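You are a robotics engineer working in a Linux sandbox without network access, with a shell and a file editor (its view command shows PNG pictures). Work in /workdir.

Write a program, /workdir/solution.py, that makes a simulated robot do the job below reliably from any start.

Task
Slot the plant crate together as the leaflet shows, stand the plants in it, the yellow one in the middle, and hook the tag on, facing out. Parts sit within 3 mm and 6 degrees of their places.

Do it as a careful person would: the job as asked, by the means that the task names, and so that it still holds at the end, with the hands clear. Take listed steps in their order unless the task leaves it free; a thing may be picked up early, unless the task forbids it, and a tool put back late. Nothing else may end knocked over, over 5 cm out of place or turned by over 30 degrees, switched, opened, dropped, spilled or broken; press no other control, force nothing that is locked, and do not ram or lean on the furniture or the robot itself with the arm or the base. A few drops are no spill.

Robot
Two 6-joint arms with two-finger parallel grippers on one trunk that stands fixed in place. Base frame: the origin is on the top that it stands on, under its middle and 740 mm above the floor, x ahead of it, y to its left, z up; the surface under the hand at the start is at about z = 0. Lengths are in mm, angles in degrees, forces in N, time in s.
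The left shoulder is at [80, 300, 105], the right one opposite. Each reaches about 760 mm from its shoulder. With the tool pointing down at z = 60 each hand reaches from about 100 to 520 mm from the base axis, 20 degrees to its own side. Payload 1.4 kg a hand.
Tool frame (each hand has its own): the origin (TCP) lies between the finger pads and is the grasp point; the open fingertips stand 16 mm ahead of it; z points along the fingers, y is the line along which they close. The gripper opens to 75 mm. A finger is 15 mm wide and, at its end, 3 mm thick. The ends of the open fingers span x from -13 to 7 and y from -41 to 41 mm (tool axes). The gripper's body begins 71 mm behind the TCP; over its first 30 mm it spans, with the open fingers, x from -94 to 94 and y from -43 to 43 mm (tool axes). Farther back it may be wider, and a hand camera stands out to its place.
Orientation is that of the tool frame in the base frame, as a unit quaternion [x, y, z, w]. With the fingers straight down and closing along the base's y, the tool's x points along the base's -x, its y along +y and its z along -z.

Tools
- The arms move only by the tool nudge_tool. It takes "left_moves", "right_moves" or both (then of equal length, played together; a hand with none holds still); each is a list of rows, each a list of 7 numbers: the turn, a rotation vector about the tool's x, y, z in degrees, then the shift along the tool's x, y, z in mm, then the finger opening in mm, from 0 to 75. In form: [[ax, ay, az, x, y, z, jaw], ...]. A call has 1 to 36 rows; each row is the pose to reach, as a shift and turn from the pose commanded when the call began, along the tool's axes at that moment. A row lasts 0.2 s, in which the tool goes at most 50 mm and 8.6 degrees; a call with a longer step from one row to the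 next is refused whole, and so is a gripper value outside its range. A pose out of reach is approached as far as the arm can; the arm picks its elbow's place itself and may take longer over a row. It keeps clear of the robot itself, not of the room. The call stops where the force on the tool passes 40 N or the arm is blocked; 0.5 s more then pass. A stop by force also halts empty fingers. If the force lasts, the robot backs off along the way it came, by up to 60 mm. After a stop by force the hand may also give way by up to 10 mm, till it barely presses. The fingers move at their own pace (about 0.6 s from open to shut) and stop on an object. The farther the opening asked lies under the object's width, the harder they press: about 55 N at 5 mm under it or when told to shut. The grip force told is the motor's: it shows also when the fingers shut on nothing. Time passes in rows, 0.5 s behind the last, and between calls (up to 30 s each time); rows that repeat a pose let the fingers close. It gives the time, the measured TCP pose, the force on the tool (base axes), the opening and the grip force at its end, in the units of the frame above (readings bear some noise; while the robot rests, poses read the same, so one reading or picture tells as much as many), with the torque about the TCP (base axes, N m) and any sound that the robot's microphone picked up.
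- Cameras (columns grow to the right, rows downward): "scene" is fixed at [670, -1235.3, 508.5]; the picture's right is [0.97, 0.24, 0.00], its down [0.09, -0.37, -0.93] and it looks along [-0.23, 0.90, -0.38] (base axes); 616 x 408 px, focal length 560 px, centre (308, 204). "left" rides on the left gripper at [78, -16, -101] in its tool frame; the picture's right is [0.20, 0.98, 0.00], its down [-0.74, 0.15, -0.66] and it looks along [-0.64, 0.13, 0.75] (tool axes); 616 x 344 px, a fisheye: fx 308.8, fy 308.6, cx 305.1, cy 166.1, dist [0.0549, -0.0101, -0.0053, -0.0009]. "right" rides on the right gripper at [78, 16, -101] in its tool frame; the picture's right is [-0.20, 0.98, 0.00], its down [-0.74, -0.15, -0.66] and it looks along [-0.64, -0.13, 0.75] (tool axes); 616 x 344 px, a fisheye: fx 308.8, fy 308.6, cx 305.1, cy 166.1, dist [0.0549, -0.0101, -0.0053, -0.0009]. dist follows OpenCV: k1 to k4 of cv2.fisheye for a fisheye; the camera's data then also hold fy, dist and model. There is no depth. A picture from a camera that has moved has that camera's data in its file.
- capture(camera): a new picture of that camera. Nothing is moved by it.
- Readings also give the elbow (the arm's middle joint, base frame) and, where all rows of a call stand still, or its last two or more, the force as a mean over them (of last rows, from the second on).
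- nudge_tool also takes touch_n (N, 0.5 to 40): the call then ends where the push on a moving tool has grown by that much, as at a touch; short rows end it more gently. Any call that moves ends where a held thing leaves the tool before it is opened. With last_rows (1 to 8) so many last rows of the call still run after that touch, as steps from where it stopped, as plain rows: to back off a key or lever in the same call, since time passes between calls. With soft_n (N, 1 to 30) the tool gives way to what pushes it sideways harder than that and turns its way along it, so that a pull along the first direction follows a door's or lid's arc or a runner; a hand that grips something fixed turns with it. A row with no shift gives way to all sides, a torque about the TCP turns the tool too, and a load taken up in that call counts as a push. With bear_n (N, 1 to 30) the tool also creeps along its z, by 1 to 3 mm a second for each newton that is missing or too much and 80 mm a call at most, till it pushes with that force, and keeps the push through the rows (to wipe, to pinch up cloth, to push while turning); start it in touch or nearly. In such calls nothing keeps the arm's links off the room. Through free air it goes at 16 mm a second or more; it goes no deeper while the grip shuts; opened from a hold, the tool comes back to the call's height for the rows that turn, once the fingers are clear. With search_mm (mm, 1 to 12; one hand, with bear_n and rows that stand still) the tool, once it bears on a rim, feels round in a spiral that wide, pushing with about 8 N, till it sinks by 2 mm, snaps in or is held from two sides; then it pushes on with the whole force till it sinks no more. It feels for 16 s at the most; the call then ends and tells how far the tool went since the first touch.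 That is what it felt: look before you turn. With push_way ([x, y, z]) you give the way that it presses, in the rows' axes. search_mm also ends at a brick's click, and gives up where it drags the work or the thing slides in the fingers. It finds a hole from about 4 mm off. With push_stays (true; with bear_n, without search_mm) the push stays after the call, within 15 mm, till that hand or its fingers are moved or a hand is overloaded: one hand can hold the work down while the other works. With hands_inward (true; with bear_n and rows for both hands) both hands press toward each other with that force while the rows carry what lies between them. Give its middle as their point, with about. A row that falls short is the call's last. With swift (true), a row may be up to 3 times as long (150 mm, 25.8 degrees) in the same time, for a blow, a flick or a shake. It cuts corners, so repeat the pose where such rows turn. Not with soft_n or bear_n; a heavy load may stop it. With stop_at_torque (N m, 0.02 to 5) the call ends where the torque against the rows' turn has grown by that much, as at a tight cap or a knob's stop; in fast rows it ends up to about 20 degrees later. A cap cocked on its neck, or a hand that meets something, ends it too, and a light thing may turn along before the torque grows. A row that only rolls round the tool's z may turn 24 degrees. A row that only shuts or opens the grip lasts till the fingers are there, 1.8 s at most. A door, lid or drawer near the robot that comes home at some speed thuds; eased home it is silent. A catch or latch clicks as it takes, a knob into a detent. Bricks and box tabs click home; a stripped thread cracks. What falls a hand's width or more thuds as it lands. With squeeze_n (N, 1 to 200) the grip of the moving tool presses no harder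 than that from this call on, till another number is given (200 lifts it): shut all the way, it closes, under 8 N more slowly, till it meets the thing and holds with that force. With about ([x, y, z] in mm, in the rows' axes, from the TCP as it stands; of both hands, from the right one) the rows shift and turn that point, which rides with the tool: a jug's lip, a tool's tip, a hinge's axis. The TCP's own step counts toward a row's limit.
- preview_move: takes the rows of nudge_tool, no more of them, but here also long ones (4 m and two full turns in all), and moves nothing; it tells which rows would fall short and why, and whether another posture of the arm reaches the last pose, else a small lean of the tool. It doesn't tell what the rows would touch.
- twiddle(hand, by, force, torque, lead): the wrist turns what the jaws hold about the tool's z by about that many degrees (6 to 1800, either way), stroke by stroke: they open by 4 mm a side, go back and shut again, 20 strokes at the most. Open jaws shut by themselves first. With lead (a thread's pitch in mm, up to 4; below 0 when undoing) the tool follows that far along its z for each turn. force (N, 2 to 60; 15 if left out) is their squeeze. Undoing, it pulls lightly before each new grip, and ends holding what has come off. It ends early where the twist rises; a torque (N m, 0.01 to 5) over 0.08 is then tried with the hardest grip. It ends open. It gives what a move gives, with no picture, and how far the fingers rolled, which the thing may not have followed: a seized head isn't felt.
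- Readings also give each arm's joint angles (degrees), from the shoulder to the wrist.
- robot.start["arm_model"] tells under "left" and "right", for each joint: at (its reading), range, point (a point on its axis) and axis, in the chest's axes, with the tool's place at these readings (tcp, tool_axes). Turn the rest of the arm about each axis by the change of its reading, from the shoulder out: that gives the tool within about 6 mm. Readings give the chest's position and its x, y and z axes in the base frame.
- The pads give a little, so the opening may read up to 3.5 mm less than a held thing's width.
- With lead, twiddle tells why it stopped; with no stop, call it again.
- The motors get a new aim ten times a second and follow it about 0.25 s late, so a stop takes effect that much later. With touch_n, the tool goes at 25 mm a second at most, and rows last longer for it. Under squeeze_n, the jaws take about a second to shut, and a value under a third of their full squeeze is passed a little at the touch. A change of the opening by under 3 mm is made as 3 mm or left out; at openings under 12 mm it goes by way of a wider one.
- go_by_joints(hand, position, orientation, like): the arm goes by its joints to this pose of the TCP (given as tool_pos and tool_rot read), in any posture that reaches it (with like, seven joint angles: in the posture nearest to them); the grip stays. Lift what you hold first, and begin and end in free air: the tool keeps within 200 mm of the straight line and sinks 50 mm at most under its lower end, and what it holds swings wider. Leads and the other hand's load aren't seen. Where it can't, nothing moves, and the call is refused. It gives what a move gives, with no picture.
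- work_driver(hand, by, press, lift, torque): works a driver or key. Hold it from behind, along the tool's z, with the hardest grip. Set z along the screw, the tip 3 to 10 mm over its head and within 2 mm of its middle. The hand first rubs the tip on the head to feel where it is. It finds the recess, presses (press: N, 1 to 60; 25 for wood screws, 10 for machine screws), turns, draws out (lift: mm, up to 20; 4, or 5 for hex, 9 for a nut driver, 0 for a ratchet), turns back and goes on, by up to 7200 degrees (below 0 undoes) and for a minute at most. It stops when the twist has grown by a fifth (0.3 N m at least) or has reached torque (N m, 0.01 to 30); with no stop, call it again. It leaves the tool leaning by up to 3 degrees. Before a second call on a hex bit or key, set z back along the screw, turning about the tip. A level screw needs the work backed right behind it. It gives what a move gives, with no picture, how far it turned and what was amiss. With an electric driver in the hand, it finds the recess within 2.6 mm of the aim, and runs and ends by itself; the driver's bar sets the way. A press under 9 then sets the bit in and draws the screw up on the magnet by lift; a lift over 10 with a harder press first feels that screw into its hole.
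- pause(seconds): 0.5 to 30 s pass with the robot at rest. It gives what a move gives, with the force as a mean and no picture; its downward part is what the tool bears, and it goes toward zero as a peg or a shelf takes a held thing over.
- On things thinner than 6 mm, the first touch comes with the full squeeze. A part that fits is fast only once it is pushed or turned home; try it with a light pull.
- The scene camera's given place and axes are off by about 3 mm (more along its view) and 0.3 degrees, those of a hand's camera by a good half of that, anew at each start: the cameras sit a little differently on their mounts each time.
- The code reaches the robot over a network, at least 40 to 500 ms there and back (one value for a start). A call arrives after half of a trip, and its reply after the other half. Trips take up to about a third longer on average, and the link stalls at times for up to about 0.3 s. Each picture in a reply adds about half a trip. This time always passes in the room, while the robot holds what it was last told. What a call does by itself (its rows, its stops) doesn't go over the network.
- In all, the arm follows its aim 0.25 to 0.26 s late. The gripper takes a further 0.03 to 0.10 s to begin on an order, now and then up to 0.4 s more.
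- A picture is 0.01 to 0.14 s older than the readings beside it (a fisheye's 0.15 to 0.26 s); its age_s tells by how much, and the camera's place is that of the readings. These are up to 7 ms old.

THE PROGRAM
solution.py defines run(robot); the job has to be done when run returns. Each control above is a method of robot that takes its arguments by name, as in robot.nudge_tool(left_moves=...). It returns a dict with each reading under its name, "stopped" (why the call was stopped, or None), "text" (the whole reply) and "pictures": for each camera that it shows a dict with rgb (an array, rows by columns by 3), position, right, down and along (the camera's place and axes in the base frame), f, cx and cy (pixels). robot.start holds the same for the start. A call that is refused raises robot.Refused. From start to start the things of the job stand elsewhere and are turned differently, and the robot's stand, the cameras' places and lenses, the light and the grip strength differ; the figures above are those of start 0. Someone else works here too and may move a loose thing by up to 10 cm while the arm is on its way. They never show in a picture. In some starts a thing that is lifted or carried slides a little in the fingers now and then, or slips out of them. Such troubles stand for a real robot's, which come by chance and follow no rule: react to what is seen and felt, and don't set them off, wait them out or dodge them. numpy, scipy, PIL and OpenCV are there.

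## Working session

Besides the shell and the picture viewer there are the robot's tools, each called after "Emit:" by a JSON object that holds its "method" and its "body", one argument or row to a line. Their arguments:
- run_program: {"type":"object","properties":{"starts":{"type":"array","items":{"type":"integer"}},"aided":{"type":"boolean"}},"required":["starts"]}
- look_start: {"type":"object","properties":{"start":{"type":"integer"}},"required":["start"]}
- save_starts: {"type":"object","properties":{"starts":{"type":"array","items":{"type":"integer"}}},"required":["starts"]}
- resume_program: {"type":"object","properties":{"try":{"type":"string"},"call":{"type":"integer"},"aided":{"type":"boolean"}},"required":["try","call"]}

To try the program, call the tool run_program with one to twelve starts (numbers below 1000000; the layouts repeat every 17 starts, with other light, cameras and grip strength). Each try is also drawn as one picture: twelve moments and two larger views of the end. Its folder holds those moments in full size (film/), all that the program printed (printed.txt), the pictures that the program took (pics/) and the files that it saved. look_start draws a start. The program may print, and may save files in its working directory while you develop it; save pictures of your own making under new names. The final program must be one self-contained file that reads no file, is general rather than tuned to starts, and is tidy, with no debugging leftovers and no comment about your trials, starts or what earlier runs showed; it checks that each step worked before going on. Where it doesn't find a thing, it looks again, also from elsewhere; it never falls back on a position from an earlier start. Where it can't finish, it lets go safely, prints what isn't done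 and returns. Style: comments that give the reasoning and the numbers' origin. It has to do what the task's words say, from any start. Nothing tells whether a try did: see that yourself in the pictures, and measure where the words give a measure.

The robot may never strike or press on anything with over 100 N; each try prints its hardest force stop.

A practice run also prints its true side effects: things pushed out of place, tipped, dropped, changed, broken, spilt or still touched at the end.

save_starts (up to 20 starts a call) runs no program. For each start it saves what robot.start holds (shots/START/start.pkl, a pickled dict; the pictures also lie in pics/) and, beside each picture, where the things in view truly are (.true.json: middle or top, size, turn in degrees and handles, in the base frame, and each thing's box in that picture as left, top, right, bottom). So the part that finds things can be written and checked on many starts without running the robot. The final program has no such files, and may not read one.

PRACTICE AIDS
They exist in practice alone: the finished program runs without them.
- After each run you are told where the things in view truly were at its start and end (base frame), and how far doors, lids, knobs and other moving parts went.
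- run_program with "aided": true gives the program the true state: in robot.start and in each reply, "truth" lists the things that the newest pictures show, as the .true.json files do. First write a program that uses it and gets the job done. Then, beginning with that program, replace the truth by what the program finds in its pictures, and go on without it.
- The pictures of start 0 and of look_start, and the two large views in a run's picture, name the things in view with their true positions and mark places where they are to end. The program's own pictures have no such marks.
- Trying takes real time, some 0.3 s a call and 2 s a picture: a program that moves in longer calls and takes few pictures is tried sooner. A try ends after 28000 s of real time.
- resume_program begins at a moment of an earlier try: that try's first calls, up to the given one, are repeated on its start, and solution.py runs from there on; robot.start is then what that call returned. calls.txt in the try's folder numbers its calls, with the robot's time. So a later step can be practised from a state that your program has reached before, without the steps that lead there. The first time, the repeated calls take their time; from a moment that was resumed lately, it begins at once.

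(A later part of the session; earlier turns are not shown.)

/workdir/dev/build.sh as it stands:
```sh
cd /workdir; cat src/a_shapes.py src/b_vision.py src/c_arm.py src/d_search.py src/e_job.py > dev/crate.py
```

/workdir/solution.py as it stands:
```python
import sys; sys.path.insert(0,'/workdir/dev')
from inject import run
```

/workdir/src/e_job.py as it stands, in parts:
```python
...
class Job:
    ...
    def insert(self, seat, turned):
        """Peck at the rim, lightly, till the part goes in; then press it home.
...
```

```bash
cd /workdir && cat src/b_vision.py src/d_search.py
```

```text
# ---------------------------------------------------------------- pictures

# The hand camera on the tool, from the robot's description; the filter finds the rest.
CAMERA = pose(Rotation.from_matrix([[-.203, -.7405, -.643], [.979, -.1535, -.133],
                                    [0, -.655, .754]]).as_matrix(), (77.6, 16, -101.1))
# Corners of a finger in the tool frame; y counts outward from its pad.
FINGER = np.array([(4, 0, 16.5), (-4, 0, 16.5), (4, 2, 16.5), (3, 9, -7.5), (-17, 0, -3),
                   (3, 25, -46), (-45, 1, -35), (4, 25, -68), (4, 0, -68), (-60, 1, -55)], float)
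SIGHT = unit(np.array([-.45, -.05, .89]))  # from the camera past the fingertips, in tool axes
DIRECTIONS = 8  # edge directions told apart in a search


class View:
    """One picture of the hand camera, with the gripper masked out."""

    def __init__(self, picture, opening):
        axes = np.array([picture['right'], picture['down'], picture['along']], float).T
        self.read_pose = pose(Rotation.from_matrix(axes).as_matrix(), picture['position'])
        self.focal = np.array([picture['f'], picture['fy']])
        self.centre = np.array([picture['cx'], picture['cy']])
        self.lens = np.r_[np.asarray(picture['dist'])[::-1], 1]
        self.rgb = np.ascontiguousarray(picture['rgb'])
        self.image = cv2.GaussianBlur(self.rgb.astype(np.float32), (0, 0), .6)
        self.size = np.array(self.rgb.shape[1::-1])
        self.maps = {}
        free = np.ones(self.rgb.shape[:2], np.uint8)
        fingers = [(FINGER + (0, opening / 2, 0)) * (1, side, 1) for side in (-1, 1)]
        solids = [f[part] for f in fingers for part in (np.r_[0:5], np.r_[0, 3:10])]
        solids.append([(x, y, z) for x in (8, -60) for y in (-55, 55) for z in (-64, -90)])
        for corners in solids:
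            outline = self.project(apply(inv(CAMERA), corners)).astype(np.int32)
            cv2.fillConvexPoly(free, cv2.convexHull(outline), 0)
        self.free = cv2.erode(free, np.ones((11, 11), np.uint8))

    def without(self, bodies):
        """The same picture with these bodies (shape, pose in the camera frame) masked out too."""
        view = copy.copy(self)
        view.free, view.maps = self.free.copy(), {}
        for shape, T in bodies:
            outline = self.project(apply(T, shape.skin()[:, :3])).astype(np.int32)
            cv2.fillConvexPoly(view.free, cv2.convexHull(outline), 0)
        return view

    def bend(self, angle):
        return angle * np.polyval(self.lens, angle * angle)

    def project(self, points):
        r = np.hypot(points[..., 0], points[..., 1]) + 1e-9
        angle = np.minimum(np.arctan2(r, points[..., 2]), 1.5)
        return self.centre + self.focal * points[..., :2] * (self.bend(angle) / r)[..., None]

    def rays(self, pixels):
        d = (pixels - self.centre) / self.focal
        table = np.linspace(0, 1.4, 300)
        angle = np.interp(norm(d, axis=-1, keepdims=True), self.bend(table), table)
        return np.concatenate([unit(d) * np.sin(angle), np.cos(angle)], -1)

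    def cells(self, pixels, before_fingers=False):
        """Row, column and whether the room shows there."""
        inside = ((pixels > 3) & (pixels < self.size - 4)).all(-1)
        column, row = np.moveaxis(np.clip(np.rint(pixels).astype(int), 0, self.size - 1), -1, 0)
        return row, column, inside & ((self.free[row, column] > 0) | before_fingers)

    def edge_maps(self, blur):
        """How much each pixel looks like an edge in each direction, 0 to 1, spread by blur pixels."""
        if blur not in self.maps:
            image = np.sqrt(self.image + 8) * 2  # evens out the grain between dark and bright
            gx, gy = cv2.Sobel(image, cv2.CV_32F, 1, 0), cv2.Sobel(image, cv2.CV_32F, 0, 1)
            angles = np.arange(DIRECTIONS) * np.pi / DIRECTIONS
            across = np.array([contrast(gy * np.cos(a) - gx * np.sin(a)) for a in angles], np.float32)
            maps = np.clip((across - 2 * np.roll(across, DIRECTIONS // 2, 0)) / 6, 0, 1) * self.free
            square = np.ones((2 * blur + 1,) * 2, np.uint8)
            self.maps[blur] = np.array([cv2.GaussianBlur(cv2.dilate(m, square), (0, 0), .6 * blur)
                                        for m in maps])
        return self.maps[blur]

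    def direction(self, points, tangents):
        d = self.project(points + tangents) - self.project(points)
        return np.rint(np.arctan2(d[..., 1], d[..., 0]) / np.pi * DIRECTIONS).astype(int) % DIRECTIONS


def contrast(step):
    """Size of a step in red, green and blue; a change of hue counts double."""
    return np.sqrt(step.mean(-1) ** 2 + 4 * step.var(-1))


def facing(shape, T):
    """The shape and its pose T in the camera frame; a pot's outline is the one seen from there."""
    if not shape.is_round:
        return shape, T
    x, y, z = inv(T)[:3, 3]
    return (pot_shape(max(10, round(np.hypot(x, y), -1)), round(z, -1)),
            T @ flat(yaw=np.degrees(np.arctan2(-y, -x))))


def hidden(points, bodies):
    """Whether the sight line to each point (camera frame) passes through a box of the bodies."""
    result = np.zeros(len(points), bool)
    for shape, T in bodies:
        back = inv(T)
        ray = points @ back[:3, :3].T
        ray[np.abs(ray) < 1e-9] = 1e-9
        boxes = np.array(shape.boxes, float) + [[.05], [-.05]] - back[:3, 3]
        a, b = boxes[:, 0] / ray[:, None], boxes[:, 1] / ray[:, None]
        enter, leave = np.minimum(a, b).max(2), np.maximum(a, b).min(2)
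        result |= ((enter < leave) & (enter < 1) & (leave > 0)).any(1)
    return result


class Samples:
    """The edge samples of the bodies (shape, pose in the camera frame) that the picture can show."""

    def __init__(self, view, bodies, others):
        count = len(bodies)
        bodies = [facing(shape, T) for shape, T in bodies + others]
        points = np.vstack([apply(T, s.points) for s, T in bodies])
        tangents = np.vstack([s.tangents @ T[:3, :3].T for s, T in bodies])
        bevels = np.vstack([s.bevels @ T[:3, :3].T for s, T in bodies])
        owner = np.concatenate([np.full(len(s.line), i) for i, (s, _) in enumerate(bodies)])
        line = np.concatenate([s.line for s, _ in bodies]) + 1000 * owner
        weight = np.concatenate([s.weight for s, _ in bodies])
        pixels = view.project(points)
        along = view.project(points + .5 * tangents) - pixels
        end_on = norm(along, axis=1) * norm(points, axis=1) < .1 * view.focal[0]
        before_fingers = apply(CAMERA, points)[:, 0] > 6.5
        k = np.flatnonzero(view.cells(pixels, before_fingers)[2] & (points[:, 2] > 5) & ~end_on & (weight > 0))
        k = k[~hidden(points[k], bodies)]
        # A rounded edge shows inside the sharp one as an outline, and hardly at all as a crease.
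        across = unit(np.cross(points, tangents))
        out, radius = (across * bevels).sum(1), norm(bevels, axis=1) / np.sqrt(2)
        points = points - (np.sign(out) * np.maximum(np.abs(out) - radius, 0))[:, None] * across
        pixels, weight = view.project(points), np.where(np.abs(out) < radius, .15, weight)
        # Two edges that run side by side under 2.5 pixels apart blur into one: leave both out.
        a, b = k[cKDTree(pixels[k]).query_pairs(6, output_type='ndarray')].T
        along, apart = unit(along), pixels[a] - pixels[b]
        gap = np.abs(apart[:, 0] * along[a, 1] - apart[:, 1] * along[a, 0])
        clash = (line[a] != line[b]) & (np.abs((along[a] * along[b]).sum(1)) > .9) & (gap > .4) & (gap < 2.5)
        k = np.setdiff1d(k[owner[k] < count], np.r_[a[clash], b[clash]])
        self.points, self.tangents, self.pixels, self.along = points[k], tangents[k], pixels[k], along[k]
        self.owner, self.line, self.weight = owner[k], line[k], weight[k]


def find_edges(view, samples, reach):
    """For each sample: its normal, how far along it the picture has an edge, and how strong."""
    pixels, along, line = samples.pixels, samples.along, samples.line
    normal = along[:, ::-1] * (-1, 1)
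    s = np.arange(-reach - 1, reach + 1.01, .5)
    grid = (pixels[:, None, None] + s[:, None, None] * normal[:, None, None]
            + np.array([-1, 0, 1])[:, None] * along[:, None, None])
    grid = grid.reshape(len(pixels), -1, 2).astype(np.float32)
    profile = cv2.remap(view.image, grid, None, cv2.INTER_CUBIC, borderMode=cv2.BORDER_REPLICATE)
    profile = profile.reshape(len(pixels), len(s), 3, 3).mean(2)
    step, s = profile[:, 2:] - profile[:, :-2], s[1:-1]
    total, count = step.copy(), np.ones((len(pixels), 1, 1))
    for j in 1, 2:  # neighbours on the same edge vote together, against the wood's grain
        same = ((line[j:] == line[:-j]) & (norm(pixels[j:] - pixels[:-j], axis=1) < 9))[:, None, None]
        total[j:] += step[:-j] * same
        total[:-j] += step[j:] * same
        count[j:] += same
        count[:-j] += same
    size = contrast(total / count) * 8 / np.sqrt(np.abs(profile.mean((1, 2))) + 8)[:, None]
    peak = (size[:, 1:-1] >= size[:, :-2]) & (size[:, 1:-1] > size[:, 2:])
    score = np.where(peak, np.sqrt(size[:, 1:-1]) * np.exp(-.5 * (s[1:-1] / (.6 * reach)) ** 2), 0)
    i, j = np.arange(len(pixels)), score.argmax(1) + 1
    before, top, after = size[i, j - 1], size[i, j], size[i, j + 1]
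    offset = s[j] + .25 * (before - after) / np.minimum(before - 2 * top + after, -1e-6)
    return normal, np.clip(offset, -reach - 1, reach + 1), np.where(score.max(1) > 0, top, 0)


@dataclass
class Match:
    T: np.ndarray            # pose in the camera frame
    covariance: np.ndarray   # of a twist in its own axes
    places: np.ndarray       # of the pieces on it
    samples: Samples
    found: np.ndarray        # which samples lie on an edge of the picture
    surprise: float = 0.     # squared distance from the expected pose, in units of its spread

    @property
    def seen(self):
        return self.samples.weight.sum()

    @property
    def share(self):
        return (self.samples.weight * self.found).sum() / (self.seen + 5)

    @property
    def evidence(self):
        """Edges found less edges missed: unlike the share, it tells a grooved face from a plain one."""
        return self.seen * (self.share - .6)


def posed(pieces, T):
    return [(p.shape, T @ p.at) for p in pieces]


def fit(view, pieces, expected, spread, others, T):
    """Pull the outline, starting at T, onto the picture's edges, against a prior pose of that covariance.

    The first piece is rigid; each of the others may stray on it by the slack of its seat.
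    """
    likely = np.array([p.likely() for p in pieces])
    places, loose = likely.copy(), np.arange(1, len(pieces))
    prior = block_diag(inv(spread), *(np.diag(np.power(p.kind.slack, -2.)) for p in pieces[1:]))
    for reach in 7, 4, 3, 2, 2:
        samples = Samples(view, [(p.shape, T @ at) for p, at in zip(pieces, places)], others)
        if len(samples.line) < 12:
            return Match(T, spread, places, samples, np.zeros(len(samples.line), bool))
        normal, offset, strength = find_edges(view, samples, reach)
        target = samples.pixels + normal * offset[:, None]
        trust = samples.weight * np.clip((strength - 1) / 5, 0, 1)
        local = apply(inv(T @ places)[samples.owner], samples.points[:, None])
        for _ in range(3):
            frames = (T @ places)[samples.owner]
            points = apply(frames, local)[:, 0]
            pixels = view.project(points)
            miss = ((target - pixels) * normal).sum(1)
            slope = 10 * ((view.project(points + .1 * np.eye(3)[:, None]) - pixels) * normal).sum(2).T
            whole, own = slope @ T[:3, :3], (slope[:, None] @ frames[:, :3, :3])[:, 0]
            own = np.c_[own, np.radians(np.cross(local[:, 0], own))]
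            J = np.hstack([whole, np.radians(np.cross(apply(inv(T), points), whole))]
                          + [own * (samples.owner == i)[:, None] for i in loose])
            weighted = J.T * trust / (1 + (4 * miss / reach) ** 2) ** 2
            covariance = inv(weighted @ J + prior)
            strain = untwist(np.vstack([[inv(expected) @ T], (inv(likely) @ places)[1:]])).ravel()
            step = twist((covariance @ (weighted @ miss - prior @ strain)).reshape(-1, 6))
            T, places[1:] = T @ step[0], places[1:] @ step[1:]
    allowed = .6 + .35 * view.focal[0] / norm(points, axis=1)  # pixels, and the outline's 0.35 mm
    return Match(T, covariance[:6, :6], places, samples, (np.abs(miss) < allowed) & (strength > 2.5))


def likely_poses(view, samples, expected, spread, rng, count=3):
    """The best few of many poses drawn from the prior, scored on the blurred edge maps."""
    k = rng.choice(len(samples.line), 150, p=samples.weight / samples.weight.sum())
    direction = view.direction(samples.points[k], samples.tangents[k])
    poses = expected @ twist(1.6 * rng.normal(size=(4000, 6)) @ np.linalg.cholesky(spread).T)
    pixels = view.project(apply(poses @ inv(expected), samples.points[k]))
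    row, column, shows = view.cells(pixels)
    score = np.where(shows, view.edge_maps(2)[direction, row, column], .25).mean(1)
    best = []
    for _ in range(count):
        i = score.argmax()
        best.append(poses[i])
        score[np.abs(pixels[:, :15] - pixels[i, :15]).mean((1, 2)) < 2.5] = -1
    return best


def track(view, pieces, expected, spread, others, rng):
    """Fit from the expected pose and, unless that is plainly right, from other likely ones."""
    def surprise(match):
        jump = untwist(inv(expected) @ match.T)
        return jump @ inv(spread) @ jump

    matches = [fit(view, pieces, expected, spread, others, expected)]
    if matches[0].share < .8:
        samples = Samples(view, posed(pieces, expected), others)
        if len(samples.line) >= 12:
            matches += [fit(view, pieces, expected, spread, others, start)
                        for start in likely_poses(view, samples, expected, spread, rng)]
    match = max(matches, key=lambda m: m.share - .005 * surprise(m) + .02 * (m is matches[0]))
    match.surprise = surprise(match)
    return match

# ---------------------------------------------------------------- finding things

def level_camera(belief, shots):
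    """Joint offsets from a sweep: both sight lines to a feature share a plane with the camera's way."""
    sift, matcher = cv2.SIFT_create(700), cv2.BFMatcher()
    features = [sift.detectAndCompute(cv2.cvtColor(v.rgb, cv2.COLOR_RGB2GRAY), v.free) for v, _ in shots]
    pairs = []
    for i, ((keys_a, a), (keys_b, b)) in enumerate(zip(features, features[1:])):
        if len(keys_a) > 10 and len(keys_b) > 10:
            good = [m for m, n in matcher.knnMatch(a, b, k=2) if m.distance < .7 * n.distance]
            if len(good) > 10:
                pairs.append((i, shots[i][0].rays(np.array([keys_a[m.queryIdx].pt for m in good])),
                              shots[i + 1][0].rays(np.array([keys_b[m.trainIdx].pt for m in good]))))
    q = np.array([q for _, q in shots])
    mean, spread = belief.offset.copy(), np.sqrt(np.diag(belief.P)[belief.OFFSET])

    def misses(offset):
        C = belief.arm.forward(q + offset) @ CAMERA
        result = [(offset - mean) / spread]
        for i, a, b in pairs:
            way, a, b = C[i + 1, :3, 3] - C[i, :3, 3], a @ C[i, :3, :3].T, b @ C[i + 1, :3, :3].T
            angle = np.degrees((unit(np.cross(way, a)) * b).sum(1))
            # False matches are capped, and a pair counts as 3 readings good to 0.1 degrees,
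            # because all its features share the noise of the joint readings.
            result.append(.4 * np.arctan(angle / .4) / .1 * np.sqrt(3 / len(a)))
        return np.concatenate(result)

    result = least_squares(misses, mean)
    belief.reset(belief.OFFSET, result.x, np.full(6, .15))
    belief.P[belief.OFFSET, belief.OFFSET] += inv(result.jac.T @ result.jac)


class Plan:
    """Pictures laid over each other on a grid, as seen from above at a chosen height."""
    STEP = 4.

    def __init__(self, shots, centre, reach):
        self.shots = shots
        ticks = np.arange(-reach, reach + 1, self.STEP)
        self.grid = np.stack(np.meshgrid(centre[0] + ticks, centre[1] + ticks, [0.], indexing='ij'), -1)[:, :, 0]

    def layer(self, z, read, unseen):
        """Mean over the pictures of read(view, camera rotation, points, row, column)."""
        total, count = .2 * unseen, .2
        for view, camera in self.shots:
            points = apply(inv(camera), self.grid + z * UP).astype(np.float32)
            row, column, shows = view.cells(view.project(points))
            weight = shows * np.minimum(1, (300 / norm(points, axis=-1)) ** 2)  # near pictures are sharper
            total, count = total + weight * read(view, camera[:3, :3], points, row, column), count + weight
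        return (total / count).astype(np.float32)

    def edges(self, z):
        angles = np.arange(DIRECTIONS) * np.pi / DIRECTIONS
        tangents = np.c_[np.cos(angles), np.sin(angles), 0 * angles]
        edges = self.layer(z, lambda view, R, points, row, column: view.edge_maps(1)[
            view.direction(points, (tangents @ R)[:, None, None].astype(np.float32)), row, column], .1)
        return edges - cv2.GaussianBlur(edges.mean(0), (0, 0), 4)  # else clutter fits any outline

    def colour(self, z, mask):
        return self.layer(z, lambda view, R, points, row, column: cv2.GaussianBlur(
            mask(*np.moveaxis(view.image, -1, 0)).astype(np.float32), (0, 0), 2)[row, column], .3)

    def peaks(self, score, count):
        """Grid cells of the highest scores, 20 mm apart at least."""
        score = score.copy()
        for _ in range(count):
            cell = np.unravel_index(score.argmax(), score.shape)
            yield cell
            score[norm(self.grid - self.grid[cell], axis=-1) < 20] = -np.inf

    def outlines(self, pieces):
        """Likely x, y, yaw of the pieces, by sliding their upper edges over the grid at every turn."""
        rows = []
        for piece in pieces:
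            shape = piece.shape
            points, tangents = apply(piece.at, shape.points), shape.tangents @ piece.at[:3, :3].T
            upper = (np.abs(tangents[:, 2]) < .1) & (shape.points[:, 2] > shape.points[:, 2].min() + 1)
            if not shape.is_round:
                rows.append(np.c_[points, np.arctan2(tangents[:, 1], tangents[:, 0]), shape.weight][upper])
        rows = np.vstack(rows)
        total = np.cumsum(np.sqrt(rows[:, 4]))
        x, y, z, angle, _ = rows[np.searchsorted(total, np.linspace(0, total[-1] * .999, 220))].T
        z = 2 * np.rint(z / 2)
        pad, size = int(np.hypot(x, y).max() / self.STEP) + 2, len(self.grid)
        layers = {h: np.pad(self.edges(h), ((0, 0), (pad, pad), (pad, pad)))
                  for h in np.unique(z)}
        best, best_yaw = np.zeros((size, size)), np.zeros((size, size))
        for yaw in range(-180, 180, 3):
            cells = np.rint(apply(flat(yaw=yaw), np.c_[x, y, z]) / self.STEP).astype(int) + pad
            directions = np.rint((angle + np.radians(yaw)) / np.pi * DIRECTIONS).astype(int) % DIRECTIONS
            score = np.zeros((size, size), np.float32)
            for (i, j, _), h, d in zip(cells, z, directions):
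                score += layers[h][d, i:i + size, j:j + size]
            best_yaw[score > best] = yaw
            best = np.maximum(best, score)
        return [(*self.grid[cell][:2], best_yaw[cell]) for cell in self.peaks(best, 5)]

    def plants(self, blossom):
        """Likely places of plants: blossom 80 mm over the table with terracotta under it."""
        score = self.colour(80, blossom) * (self.colour(20, terracotta) + .1) * (self.colour(45, terracotta) + .1)
        score = cv2.GaussianBlur(score, (0, 0), 2)
        return [(*self.grid[cell][:2], 0) for cell in self.peaks(score, 10) if score[cell] > .05]

    def patches(self, z):
        """Middles of the reddish patches at that height."""
        score = cv2.GaussianBlur(self.colour(z, reddish), (0, 0), 3.5)
        return [self.grid[cell] + z * UP for cell in self.peaks(score, 4) if score[cell] > .35]


# Ratios of the channels, so that they hold in any light; pale wood has blue above half its green.
def pink(r, g, b):
    return (r > 2 * g) & (b > g) & (r > 1.3 * b) & (r > 30)


def yellow(r, g, b):
    return (b < .38 * g) & (g > .58 * r) & (r > g) & (r > 50)


def terracotta(r, g, b):
    return (g > .3 * r) & (g < .62 * r) & (b < .9 * g) & (r > 30)


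def reddish(r, g, b):
    """Posts and pots: clearly redder than the table, which is most of the wood in any picture."""
    ratio = (r + 5) / (g + 5)
    return ratio > 1.11 * np.median(ratio[r > b])


def blooms(view, T, blossom):
    """Whether that colour shows over a pot at T (camera frame); None if it is out of view or behind the pot."""
    points = np.array(list(itertools.product(range(-15, 16, 5), range(-15, 16, 5), (75, 85))))
    row, column, shows = view.cells(view.project(apply(T, points)))
    if shows.mean() > .7 and inv(T)[2, 3] > 0:
        return bool(blossom(*view.image[row, column][shows].T).mean() > .08)
```

```bash
cd /workdir && cat src/c_arm.py; cat dev/harness.py
```

```text
# ---------------------------------------------------------------- the arm

JOINTS = [0, 1, 3, 4, 5, 6]  # the third of the seven readings belongs to no joint


class Arm:
    """Kinematics of the right arm; every method also takes stacks of joint angles or poses."""

    def __init__(self, start):
        model = start['arm_model']['right']
        chest = pose(np.array(start['chest axes'], float).T, start['chest position'])
        self.at, self.range = np.array(model['at'])[JOINTS], np.array(model['range'])[JOINTS]
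        self.points = apply(chest, np.array(model['point'])[JOINTS])
        self.axes = unit(np.array(model['axis'])[JOINTS] @ chest[:3, :3].T)
        self.cross = np.array([np.cross(np.eye(3), axis) for axis in self.axes])
        self.tool = chest @ pose(Rotation.from_matrix(np.array(model['tool_axes']).T).as_matrix(), model['tcp'])
        self.base = self.points[0] * (1, 1, 0)

    def links(self, q):
        a = np.radians(q - self.at)[..., None, None]
        R = np.eye(3) + np.sin(a) * self.cross + (1 - np.cos(a)) * (self.cross @ self.cross)
        M = pose(R, self.points - (R @ self.points[..., None])[..., 0])
        for i in range(1, 6):
            M[..., i, :, :] = M[..., i - 1, :, :] @ M[..., i, :, :]
        return M

    def forward(self, q):
        return self.links(q)[..., 5, :, :] @ self.tool

    def inverse(self, T, q=None):
        """Joint angles, elbow up, by damped least squares; NaN where the arm is too short."""
        if q is None:
            wrist = (T @ (-45, 0, -165, 1))[..., :3] - self.base  # where the last two axes meet
            bearing = np.degrees(np.arctan2(wrist[..., 1], wrist[..., 0]))
            roll = (bearing - np.degrees(np.arctan2(-T[..., 0, 1], T[..., 1, 1])) + 180) % 360 - 180
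            q = np.stack(np.broadcast_arrays(bearing, 10, 95, 55, 90, roll), -1)
        q = np.broadcast_to(q, T.shape[:-2] + (6,))
        for _ in range(30):
            M = self.links(q)
            tool = M[..., 5, :, :] @ self.tool
            error = np.concatenate([(T - tool)[..., :3, 3], 200 * np.radians(turn_of(T @ inv(tool)))], -1)
            if np.abs(error).max() < .01:
                break
            axes = (M[..., :3, :3] @ self.axes[..., None])[..., 0]
            points = (M[..., :3, :3] @ self.points[..., None])[..., 0] + M[..., :3, 3]
            J = np.concatenate([np.cross(axes, tool[..., None, :3, 3] - points), 200 * axes], -1)
            step = np.degrees(np.linalg.solve(J @ np.swapaxes(J, -1, -2) + 10 * np.eye(6), J @ error[..., None]))[..., 0]
            q = q + step / np.maximum(1, np.abs(step).max(-1, keepdims=True) / 25)
        return np.where(np.abs(error).max(-1, keepdims=True) < .1, q, np.nan)

    def room(self, q):
        """Degrees left to the nearest joint limit; the elbow counts as ending 15 short of straight."""
        low = self.range[:, 0] + (0, 0, 13, 0, 0, 0)
        return np.nan_to_num(np.minimum(q - low, self.range[:, 1] - q).min(-1), nan=-90)

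    def bearing(self, point):
        x, y = (point - self.base)[:2]
        return np.degrees(np.arctan2(y, x))

    def around(self, bearing, radius, z):
        return self.base + turn([0, 0, bearing]) @ (radius, 0, z)


class Belief:
    """Kalman filter over everything that the readings get wrong or do not tell."""
    OFFSET = slice(0, 6)   # true minus read joint angles; drifts slowly with the posture
    SLOP = slice(6, 12)    # backlash and reading noise; new after every move
    MOUNT = slice(12, 18)  # the camera on its bracket
    GRIP = slice(18, 24)   # the held part in the fingers, in tool axes
    THINGS = 24            # then x, y and yaw of each thing

    def __init__(self, arm, q, things):
        self.arm, self.q, self.grasp = arm, q, np.eye(4)
        self.x = np.zeros(self.THINGS + 3 * things)
        self.P = np.eye(len(self.x))
        # The first joint's offset only turns the whole map, so it can stay near zero.
        self.reset(self.OFFSET, 0, (.2, 1.5, 1.5, 2.5, 3, 3))
        self.reset(self.MOUNT, 0, (1.3, 1.3, 1.8, .15, .15, .15))
        self.moved(q)

    def reset(self, slot, value, spread):
        self.x[slot], self.P[slot, :], self.P[:, slot] = value, 0, 0
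        self.loosen(slot, spread)

    def loosen(self, slot, spread):
        self.P[slot, slot] += np.diag(np.square(spread))

    def moved(self, q):
        way = np.abs(q - self.q)
        self.loosen(self.OFFSET, np.sqrt(np.r_[.0005 * way[0], np.full(5, .0025 * way[1:].sum())]))
        self.reset(self.SLOP, 0, (.15, .1, .1, .15, .15, .15))
        self.q = q

    @property
    def offset(self):
        return self.x[self.OFFSET]

    def tool(self, x=None):
        x = self.x if x is None else x
        return self.arm.forward(self.q + x[..., self.OFFSET] + x[..., self.SLOP])

    def camera(self, x=None):
        x = self.x if x is None else x
        return self.tool(x) @ CAMERA @ twist(x[..., self.MOUNT])

    def in_hand(self, x=None):
        x = self.x if x is None else x
        return twist(x[..., self.GRIP]) @ self.grasp

    def place(self, thing, x=None):
        s = (self.x if x is None else x)[..., thing.slot]
        return pose(turn(s[..., 2:] * UP), s * (1, 1, 0) + thing.z * UP)

    def expect(self, where):
        """Pose in the camera frame of what lies at where(x), its slope in x, and its covariance."""
        states = self.x + .01 * np.vstack([np.zeros(len(self.x)), np.eye(len(self.x))])
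        T = inv(self.camera(states)) @ where(states)
        slope = untwist(inv(T[0]) @ T[1:]).T / .01
        return T[0], slope, slope @ self.P @ slope.T + np.diag(np.square([.05] * 3 + [.03] * 3))

    def update(self, expected, slope, spread, match):
        gain = self.P @ slope.T @ inv(spread)
        self.x = self.x + gain @ untwist(inv(expected) @ match.T)
        self.P = self.P - gain @ (spread - match.covariance) @ gain.T
        self.P = (self.P + self.P.T) / 2


class Hand:
    """Moves the right hand.  Poses given to it are true ones; the command is kept in read terms."""
    # Enough to take up the friction and backlash of the joints that a descent leaves still.
    # Sideways, the swings of the first and the fifth joint nearly cancel at the fingers.
    DITHER = np.array([-.9, 0, 0, 0, -1.5, -1.5])

    def __init__(self, robot, things):
        self.robot, self.arm = robot, Arm(robot.start)
        self.belief = Belief(self.arm, self.arm.at, things)
        self.note(robot.start)
        self.command, self.jaw = self.belief.q, self.width
        self.lag = np.zeros(6)  # command minus joint angles at the end of an eased approach
        self.shunned = []  # poses that have led to trouble

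    def note(self, reply):
        read = pose(Rotation.from_quat(reply['right_tool_rot']).as_matrix(), reply['right_tool_pos'])
        self.belief.moved(self.refined(read, np.array(reply['right_joint angles'])[JOINTS]))
        self.width = reply['right_width']

    def refined(self, read, q):
        """Poses are read more finely than joint angles."""
        better = self.arm.inverse(read, q)
        return q if np.isnan(better).any() else better

    def look(self):
        """A picture is older than its readings, so it only counts once the soft arm has stopped swinging."""
        for _ in range(4):
            view = View(self.robot.capture(camera='right')['pictures']['right'], self.width)
            before, self.belief.q = self.belief.q, self.refined(view.read_pose @ inv(CAMERA), self.belief.q)
            if norm((self.arm.forward(self.belief.q) - self.arm.forward(before))[:3, 3]) < 1.3:
                break
            self.note(self.robot.pause(seconds=1))
        return view

    def joints(self, T):
        """Readings at which the tool truly is at T."""
        q = self.arm.inverse(T) - self.belief.offset
        if np.isnan(q).any():
            self.balk(T.reshape(-1, 4, 4)[-1], 'a pose is out of reach')
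        return q

    def balk(self, T, why):
        self.shunned.append(T)
        raise Retry(why)

    def play(self, path, jaw=None, **options):
        """One row for each set of joint angles, and one more so that the arm is at rest for a picture."""
        goal = self.arm.forward(path[-1] + self.belief.offset)
        if (self.arm.room(np.array(path)) < -2).any():
            self.balk(goal, 'a pose is out of reach')
        self.jaw = self.jaw if jaw is None else jaw
        path = list(path) + [path[-1]]
        for first in range(0, len(path), 36):
            part = np.array(path[first:first + 36])
            steps = untwist(inv(self.arm.forward(self.command)) @ self.arm.forward(part))
            rows = np.c_[steps[:, 3:], steps[:, :3], np.full(len(part), self.jaw)]
            try:
                reply = self.robot.nudge_tool(right_moves=rows.tolist(), **options)
            except self.robot.Refused as why:
                self.balk(goal, 'a move was refused: %s' % why)
            self.note(reply)
            if reply['stopped'] or 'out of reach' in reply['text']:
                self.command = self.belief.q  # the command stays about where the tool got to
                if 'left the tool' in reply['text']:
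                    raise Retry('a part has slipped')
                self.balk(goal, reply['stopped'] or 'a row fell short')
            self.command = part[-1]

    def rows(self, knots, pace=35.):
        """Joint angles along straight runs from the command through the knots, pace mm a row at most."""
        path, last = [], self.command
        for knot in knots:
            fine = self.arm.forward(np.linspace(last, knot, 21))
            steps = untwist(inv(fine[:-1]) @ fine[1:])
            count = 20 * max(norm(steps[:, :3], axis=1).max() / pace, norm(steps[:, 3:], axis=1).max() / 7.5)
            path += list(np.linspace(last, knot, int(count) + 2)[1:])
            last = knot
        return path

    def slide(self, shift, pace=8., **options):
        """Straight on by a true shift, whatever the command is ahead of the tool."""
        T = self.arm.forward(self.command + self.belief.offset)
        count = int(norm(shift) / pace) + 1
        self.play(self.joints(shifted(T, np.linspace(0, shift, count + 1)[1:])), **options)

    def line(self, T, away):
        """Joint angles from T + away to T; slow at the end, or the stretched arm swings by a centimetre."""
        far = norm(away)
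        distances = np.r_[np.arange(far, 14, -7), np.arange(min(14, far), 0, -2), 0]
        return self.joints(shifted(T, distances[:, None] * unit(away)))

    def straight(self, T, rest=0):
        """To T, which is turned much as the tool is, and stay there for so many rows."""
        line = self.line(T, (self.arm.forward(self.command + self.belief.offset) - T)[:3, 3])
        self.play(self.rows(line) + rest * [line[-1]])

    def ease(self, T, away, lead=()):
        """Come in straight from T + away, each joint from the same side every time.

        The joints stick and slip by over a millimetre in small moves, but such an approach
        ends at the same lag behind the command to about 0.3 mm, and the lag can be learnt.
        """
        line = self.line(T, away) + self.lag
        swing = [line[0] + share * self.DITHER for share in (0, 1, 1, .66, .33)]
        self.play(self.rows([*lead, line[0]], 20) + swing + list(line))

    def learn(self, reached, gain=1.):
        """Take the lag from the true pose in which the last eased approach ended."""
        self.lag = np.clip(self.lag + gain * (self.command - self.joints(reached) - self.lag), -2, 2)

    def set_jaw(self, opening, **options):
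        self.play([self.command] * 2, opening, **options)

    def relax(self):
        """Take the spring out of the soft joints, so that nothing jumps when the fingers open."""
        self.play(self.rows([self.belief.q], 8))


# ---------------------------------------------------------------- keeping clear

# Points on a finger (x, y outward from the pad, z, radius), then the body, camera and wrist.
FINGER_SKIN = np.array([(x, y, z, 1) for z, plan in {
    15: ((5, 1), (-6, 1)), 0: ((5, 1), (4, 6), (-15, 1)), -15: ((5, 1), (4, 12), (-27, 1)),
    -30: ((5, 1), (4, 18), (-20, 10), (-41, 1)), -46: ((4, 1), (4, 25), (-30, 14), (-64, 2)),
    -60: ((4, 25), (-45, 18), (-90, 4))}.items() for x, y in plan], float)
BODY_SKIN = np.array([(x, y, -86, 15) for x in (-10, -45, -80) for y in (-28, 28)]
                     + [(88, 18, -113, 24), (45, 10, -122, 12), (-45, 0, -125, 38), (-45, 0, -165, 42)], float)
# The arm's own column and the trunk's foot, neck and leaning pole, as solids (x, y, z, half sizes, radius).
TRUNK = [(60, -300, 85, 0, 0, 85, 48), (5, 0, 22, 0, 0, 23, 50), (5, 0, 75, 0, 0, 30, 30)] + [
    (-20 * i, 0, 100 + 55 * i, 0, 0, 28, 28) for i in range(1, 6)]
CRUISE = 92.  # the lowest point of hand and load travels this high: over the posts, which are 78
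OWN_ROOM = 400.  # the hand starts within this radius of its base, so nothing tall stands there


def skin(opening, load=None):
    finger = FINGER_SKIN + (0, opening / 2, 0, 0)
    return np.vstack([finger, finger * (1, -1, 1, 1), BODY_SKIN] + ([] if load is None else [load]))


def lowest(T, points):
    return (apply(T, points[:, :3])[..., 2] - points[:, 3]).min(-1)


class Space:
    """The solids on the table, inside a fence round the work: the leaflet stands just outside it."""

    def __init__(self, hand, bodies, without=()):
        self.arm = arm = hand.arm
        self.offset, self.shunned = hand.belief.offset, hand.shunned
        self.solids = [(np.eye(4), np.array(s, float)) for s in TRUNK]
        corners = [arm.around(a, OWN_ROOM, 0) for a in range(0, 360, 10)]
        for piece, T in bodies:
            corners += list(apply(T, piece.shape.skin()[:, :3]))
            if piece not in without:
                self.solids += [(inv(T), np.array(s)) for s in piece.shape.solids]
        self.fence = ConvexHull(np.array(corners)[:, :2]).equations

    def gaps(self, T, points, ground=0.):
        """Distance of the hand at the poses T from each solid, from the fence and from the ground."""
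        P, radius = apply(T, points[:, :3]).astype(np.float32), points[:, 3].astype(np.float32)
        gaps = []
        for back, s in self.solids:
            d = np.abs(apply(back.astype(np.float32), P) - s[:3].astype(np.float32)) - s[3:6].astype(np.float32)
            side = np.hypot(*np.maximum(d[..., :2], 0).T).T + np.minimum(d[..., :2].max(-1), 0) - s[6]
            gap = np.hypot(np.maximum(side, 0), np.maximum(d[..., 2], 0)) + np.minimum(np.maximum(side, d[..., 2]), 0)
            gaps.append((gap - radius).min(-1))
        # The leaflet leans back, so the fence may do so too.
        outside = (P[..., :2] @ self.fence[:, :2].T + self.fence[:, 2]).max(-1) - .25 * P[..., 2]
        gaps.append((25 - outside - radius).min(-1))
        gaps.append((P[..., 2] - radius).min(-1) - ground)
        return np.stack(gaps, -1)

    def cost(self, T, points):
        """How cramped the poses T are, for the hand and for the joints; infinite where they fail."""
        room = self.arm.room(self.arm.inverse(T) - self.offset)
        cost = np.full(room.shape, np.inf)
        able = room > 2
        if able.any():
            gaps = self.gaps(T[able], points)
            least = gaps.min(-1)  # the solids are a little too large, so a slight overlap may yet pass
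            cost[able] = (np.maximum(15 - room[able], 0) ** 2 / 10 + (np.maximum(12 - gaps, 0) ** 2).sum(-1) / 10
                          + np.where(least < -2, np.inf, 15 * np.maximum(2 - least, 0)))
            for bad in self.shunned:
                cost[able] += 25 * np.exp(-((untwist(inv(bad) @ T[able]) / np.repeat((50, 10), 3)) ** 2).sum(-1))
        return cost

    def above(self, T, points):
        """The nearest pose at cruising height; the wrist only gets there leaning outward or drawn in."""
        if lowest(T, points) >= CRUISE and self.arm.room(self.arm.inverse(T) - self.offset) > 2.5:
            return T
        out = turn([0, 0, self.arm.bearing(T[:3, 3])])
        ways = np.array(list(itertools.product(range(0, 35, 5), (0, 20, 45, 80, 130, 200), (0, 22))))
        poses = pose(turn(-ways[:, :1] * out[:, 1]) @ T[:3, :3], T[:3, 3] - ways[:, 1:2] * out[:, 0])
        poses[:, 2, 3] += np.maximum(CRUISE - lowest(poses, points), 0) + ways[:, 2]
        cost = self.cost(poses, points) + ways @ (.3, .08, .08)
        if np.isinf(cost.min()):
            raise Retry('no way up to cruising height')
        return poses[cost.argmin()]

    def route(self, start, end, points, rng, ground=0.):
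        """Knots of a way in joint space: straight if that is clear, else the best of random detours."""
        ends = self.arm.forward(np.array([start, end]) + self.offset)
        tight = self.gaps(ends, points, ground)
        share = np.linspace(0, 1, 9)[1:, None]

        def cost(vias):
            knots = np.concatenate([np.tile(start, (len(vias), 1, 1)), vias, np.tile(end, (len(vias), 1, 1))], 1)
            q = (knots[:, :-1, None] * (1 - share) + knots[:, 1:, None] * share).reshape(len(vias), -1, 6)
            T = self.arm.forward(q + self.offset)
            # 18 mm of air are wanted, less only near an end that is tighter itself.
            distance = norm(T[..., None, :3, 3] - ends[:, :3, 3], axis=-1)[..., None]
            wanted = np.minimum(18, (tight - 2 + .1 * distance).min(-2))
            short = np.maximum(wanted - self.gaps(T, points, ground), 0).max(-1)
            strain = (short ** 2).mean(1) + 10 * (np.maximum(1.5 - self.arm.room(q), 0) ** 2).mean(1)
            swing = norm(np.diff(knots, axis=1), axis=2).sum(1)
            length = distance[:, 0, 0, 0] + norm(np.diff(T[..., :3, 3], axis=1), axis=2).sum(1)
            return strain, strain + .01 * swing + .02 * length

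        best = np.linspace(start, end, 4)[1:3]
        strain, least = cost(best[None])
        if strain[0] < .3:
            return [end]
        size = min(norm(end - start) / 40 + .3, 1.5) * np.array([5, 10, 10, 10, 8, 10])
        for scale in 1, 1, .7, .5, .3, .2:
            common = rng.normal(size=(24, 1, 6))
            vias = best + scale * size * (.8 * common + .6 * rng.normal(size=(24, 2, 6)))
            total = cost(vias)[1]
            if total.min() < least:
                best, least = vias[total.argmin()], total.min()
        return [*best, end]

import sys,pickle,time,traceback,numpy as np,zlib
sys.path.insert(0,'/workdir/dev')
import crate as C
np.set_printoptions(precision=1,suppress=True,linewidth=220)
class Rec:
    def __init__(s,robot): s.r=robot; s.start=robot.start; s.log=[('start',{},robot.start)]; s.Refused=robot.Refused; s.t=0
    def __getattr__(s,n):
        def f(**k):
            r=getattr(s.r,n)(**k); s.log.append((n,k,r)); s.t=r.get('time',s.t); return r
        return f
class Play:
    class Refused(Exception): pass
    def __init__(s,log): s.all=log; s.start=log[0][2]; s.log=log[:1]; s.t=0
    def __getattr__(s,n):
        def f(**k):
            if len(s.log)>=len(s.all): raise EOFError
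            e=s.all[len(s.log)]; assert e[0]==n,(len(s.log),n,e[0]); s.log.append(e); s.t=e[2].get('time',s.t); return e[2]
        return f
R=None; J=None
OUT=sys.stdout
def P(*a): print('[%d]'%(len(R.log)-1),*a,file=OUT,flush=True)
def say(*a):
    P('SAY',*a)
    if OUT is not sys.stdout: print(*a)

def wrap(cls,name,after=None,before=None):
    f=getattr(cls,name)
    def g(s,*a,**k):
        if before: before(s,*a,**k)
        r=f(s,*a,**k)
        if after: after(s,r,*a,**k)
        return r
    setattr(cls,name,g)
last={}; OV=[]
_track=C.track
def track(view,pieces,expected,spread,others,rng):
    m=_track(view,pieces,expected,spread,others,rng); last.update(m=m,view=view,jump=C.untwist(C.inv(expected)@m.T),spread=spread); OV.append((len(R.log)-1,m.samples.pixels.astype(np.float32),m.found.copy(),m.share)); return m

def ms():
    m=last['m']; j=last['jump']; return 'n%d %.2f d%.0f'%(m.seen,m.share,j@C.inv(last['spread'])@j)
import io
STATES={}
SHARED=lambda:[C.POST,C.LONG,C.END,C.POT,C.TAG]+[k.shape for k in (C.POST,C.LONG,C.END,C.POT,C.TAG)]
class Pk(pickle.Pickler):
    def persistent_id(s,o):
        if o is R: return -1
        if isinstance(o,(C.Kind,C.Shape)):
            for i,k in enumerate(SHARED()):
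                if o is k: return i
class Uk(pickle.Unpickler):
    def persistent_load(s,i): return R if i==-1 else SHARED()[i]
def snap(tag=None):
    f=io.BytesIO(); Pk(f).dump(J); STATES[len(R.log)-1 if tag is None else tag]=zlib.compress(f.getvalue())
def state(d,n):
    S=pickle.load(open('/workdir/runs/%s/states.pkl'%d,'rb'))
    if n not in S: print(list(S))
    return Uk(io.BytesIO(zlib.decompress(S[n]))).load()
def hook():
    C.track=track; C.print=say
    _b=C.blooms
    def blooms(v,T,b):
        r=_b(v,T,b); pts=np.array(list(C.itertools.product(range(-15,16,5),range(-15,16,5),(75,85)))); ro,co,sh=v.cells(v.project(C.apply(T,pts)))
        if r is not None: P('    blooms',b.__name__,'%.2f'%b(*v.image[ro,co][sh].T).mean(),r)
        return r
    C.blooms=blooms
    def init(s,r,*a):
        global J; J=s
    wrap(C.Job,'__init__',init)
    wrap(C.Job,'see',lambda s,r,v,t,*a:P('  see',t.name,ms(),s.belief.x[t.slot],'off',s.belief.offset,'' if r else 'FAIL %s'%r))
    wrap(C.Job,'see_held',lambda s,r,v:P('  held',ms(),s.belief.x[18:24],'mount',s.belief.x[12:15],'w',s.hand.width,'' if r else 'FAIL'))
    wrap(C.Job,'refit',lambda s,r,v,p,sp,*a:P('  refit',p.kind.name,ms(),C.untwist(p.at),'' if r else 'FAIL %s'%r))
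    wrap(C.Job,'locate',lambda s,r,t,*a:P('locate',t.name,r,s.belief.x[t.slot],t.z,'off',s.belief.offset))
    def tilt(T): return 'tilt %.0f'%np.degrees(np.arccos(-T[2,2]))
    wrap(C.Job,'take',before=lambda s,t,p,y,g:P('TAKE',p.kind.name,t.name,p.at[:2,3],'heading %.0f'%C.yaw_of(p.at@y@g@np.diag([-1.,1,-1,1])),tilt(g),'t',R.t,'cpu %.0f'%time.process_time()))
    wrap(C.Job,'insert',before=lambda s,seat,y:P('INSERT',seat.kind.name,seat.at[:2,3],'turn %.0f'%C.yaw_of(y)),after=lambda s,r,seat,y:P('HOME'))
    wrap(C.Job,'choose',before=lambda s,*a:snap())
    wrap(C.Job,'put',before=lambda s,*a:snap())
    wrap(C.Job,'find_again',before=lambda s,t:P('FIND',t.name))
    wrap(C.Job,'set_down',before=lambda s:P('STAGE'))
    wrap(C.Hand,'learn',lambda s,r,*a:P('  lag',np.round(s.lag*10)))
    def prof(fr,ev,arg):
        if ev=='return' and fr.f_code.co_name=='measure' and arg is not None: P(' ERR',np.round(arg,2).tolist(),'F',R.log[-2][2].get('right_contact_force'))
        if ev=='return' and fr.f_code.co_name=='take' and 'miss' in fr.f_locals: P(' miss',fr.f_locals['miss'],'w',J.hand.width)
    sys.setprofile(prof)
def run(robot,live=True):
    global R,OUT
    if live: OUT=open('detail.txt','w')
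    R=Rec(robot) if live else robot; hook()
    try: C.run(R)
    except EOFError: pass
    except Exception: say(traceback.format_exc())
    finally:
        sys.setprofile(None); P('end t',R.t,'cpu %.0f'%time.process_time())
        snap('end'); pickle.dump(STATES,open('states.pkl' if live else '/workdir/runs/%s/states.pkl'%sys.argv[1],'wb'))
        pickle.dump(OV,open('ov.pkl' if live else '/workdir/runs/%s/ov.pkl'%sys.argv[1],'wb'))
        if live:
            import cv2
            for n,k,r in R.log:
                for p in r.get('pictures',{}).values(): p['rgb']=cv2.imencode('.png',np.ascontiguousarray(p['rgb']))[1]
            pickle.dump(R.log,open('log.pkl','wb'))
def load(d):
    import cv2
    L=pickle.load(open('/workdir/runs/%s/log.pkl'%d,'rb'))
    for n,k,r in L:
        for p in r.get('pictures',{}).values(): p['rgb']=cv2.imdecode(p['rgb'],1)
    return L
if __name__=='__main__':
  import harness; harness.run(harness.Play(load(sys.argv[1])[:int(sys.argv[2])+1 if len(sys.argv)>2 else None]),False)
```

```bash
cd /workdir && sh dev/build.sh && cp dev/wrapper.py solution.py && cat solution.py && python -c "
import sys; sys.path.insert(0,'dev'); import crate"
```

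```text
import sys; sys.path.insert(0,'/workdir/dev')
from harness import run
```

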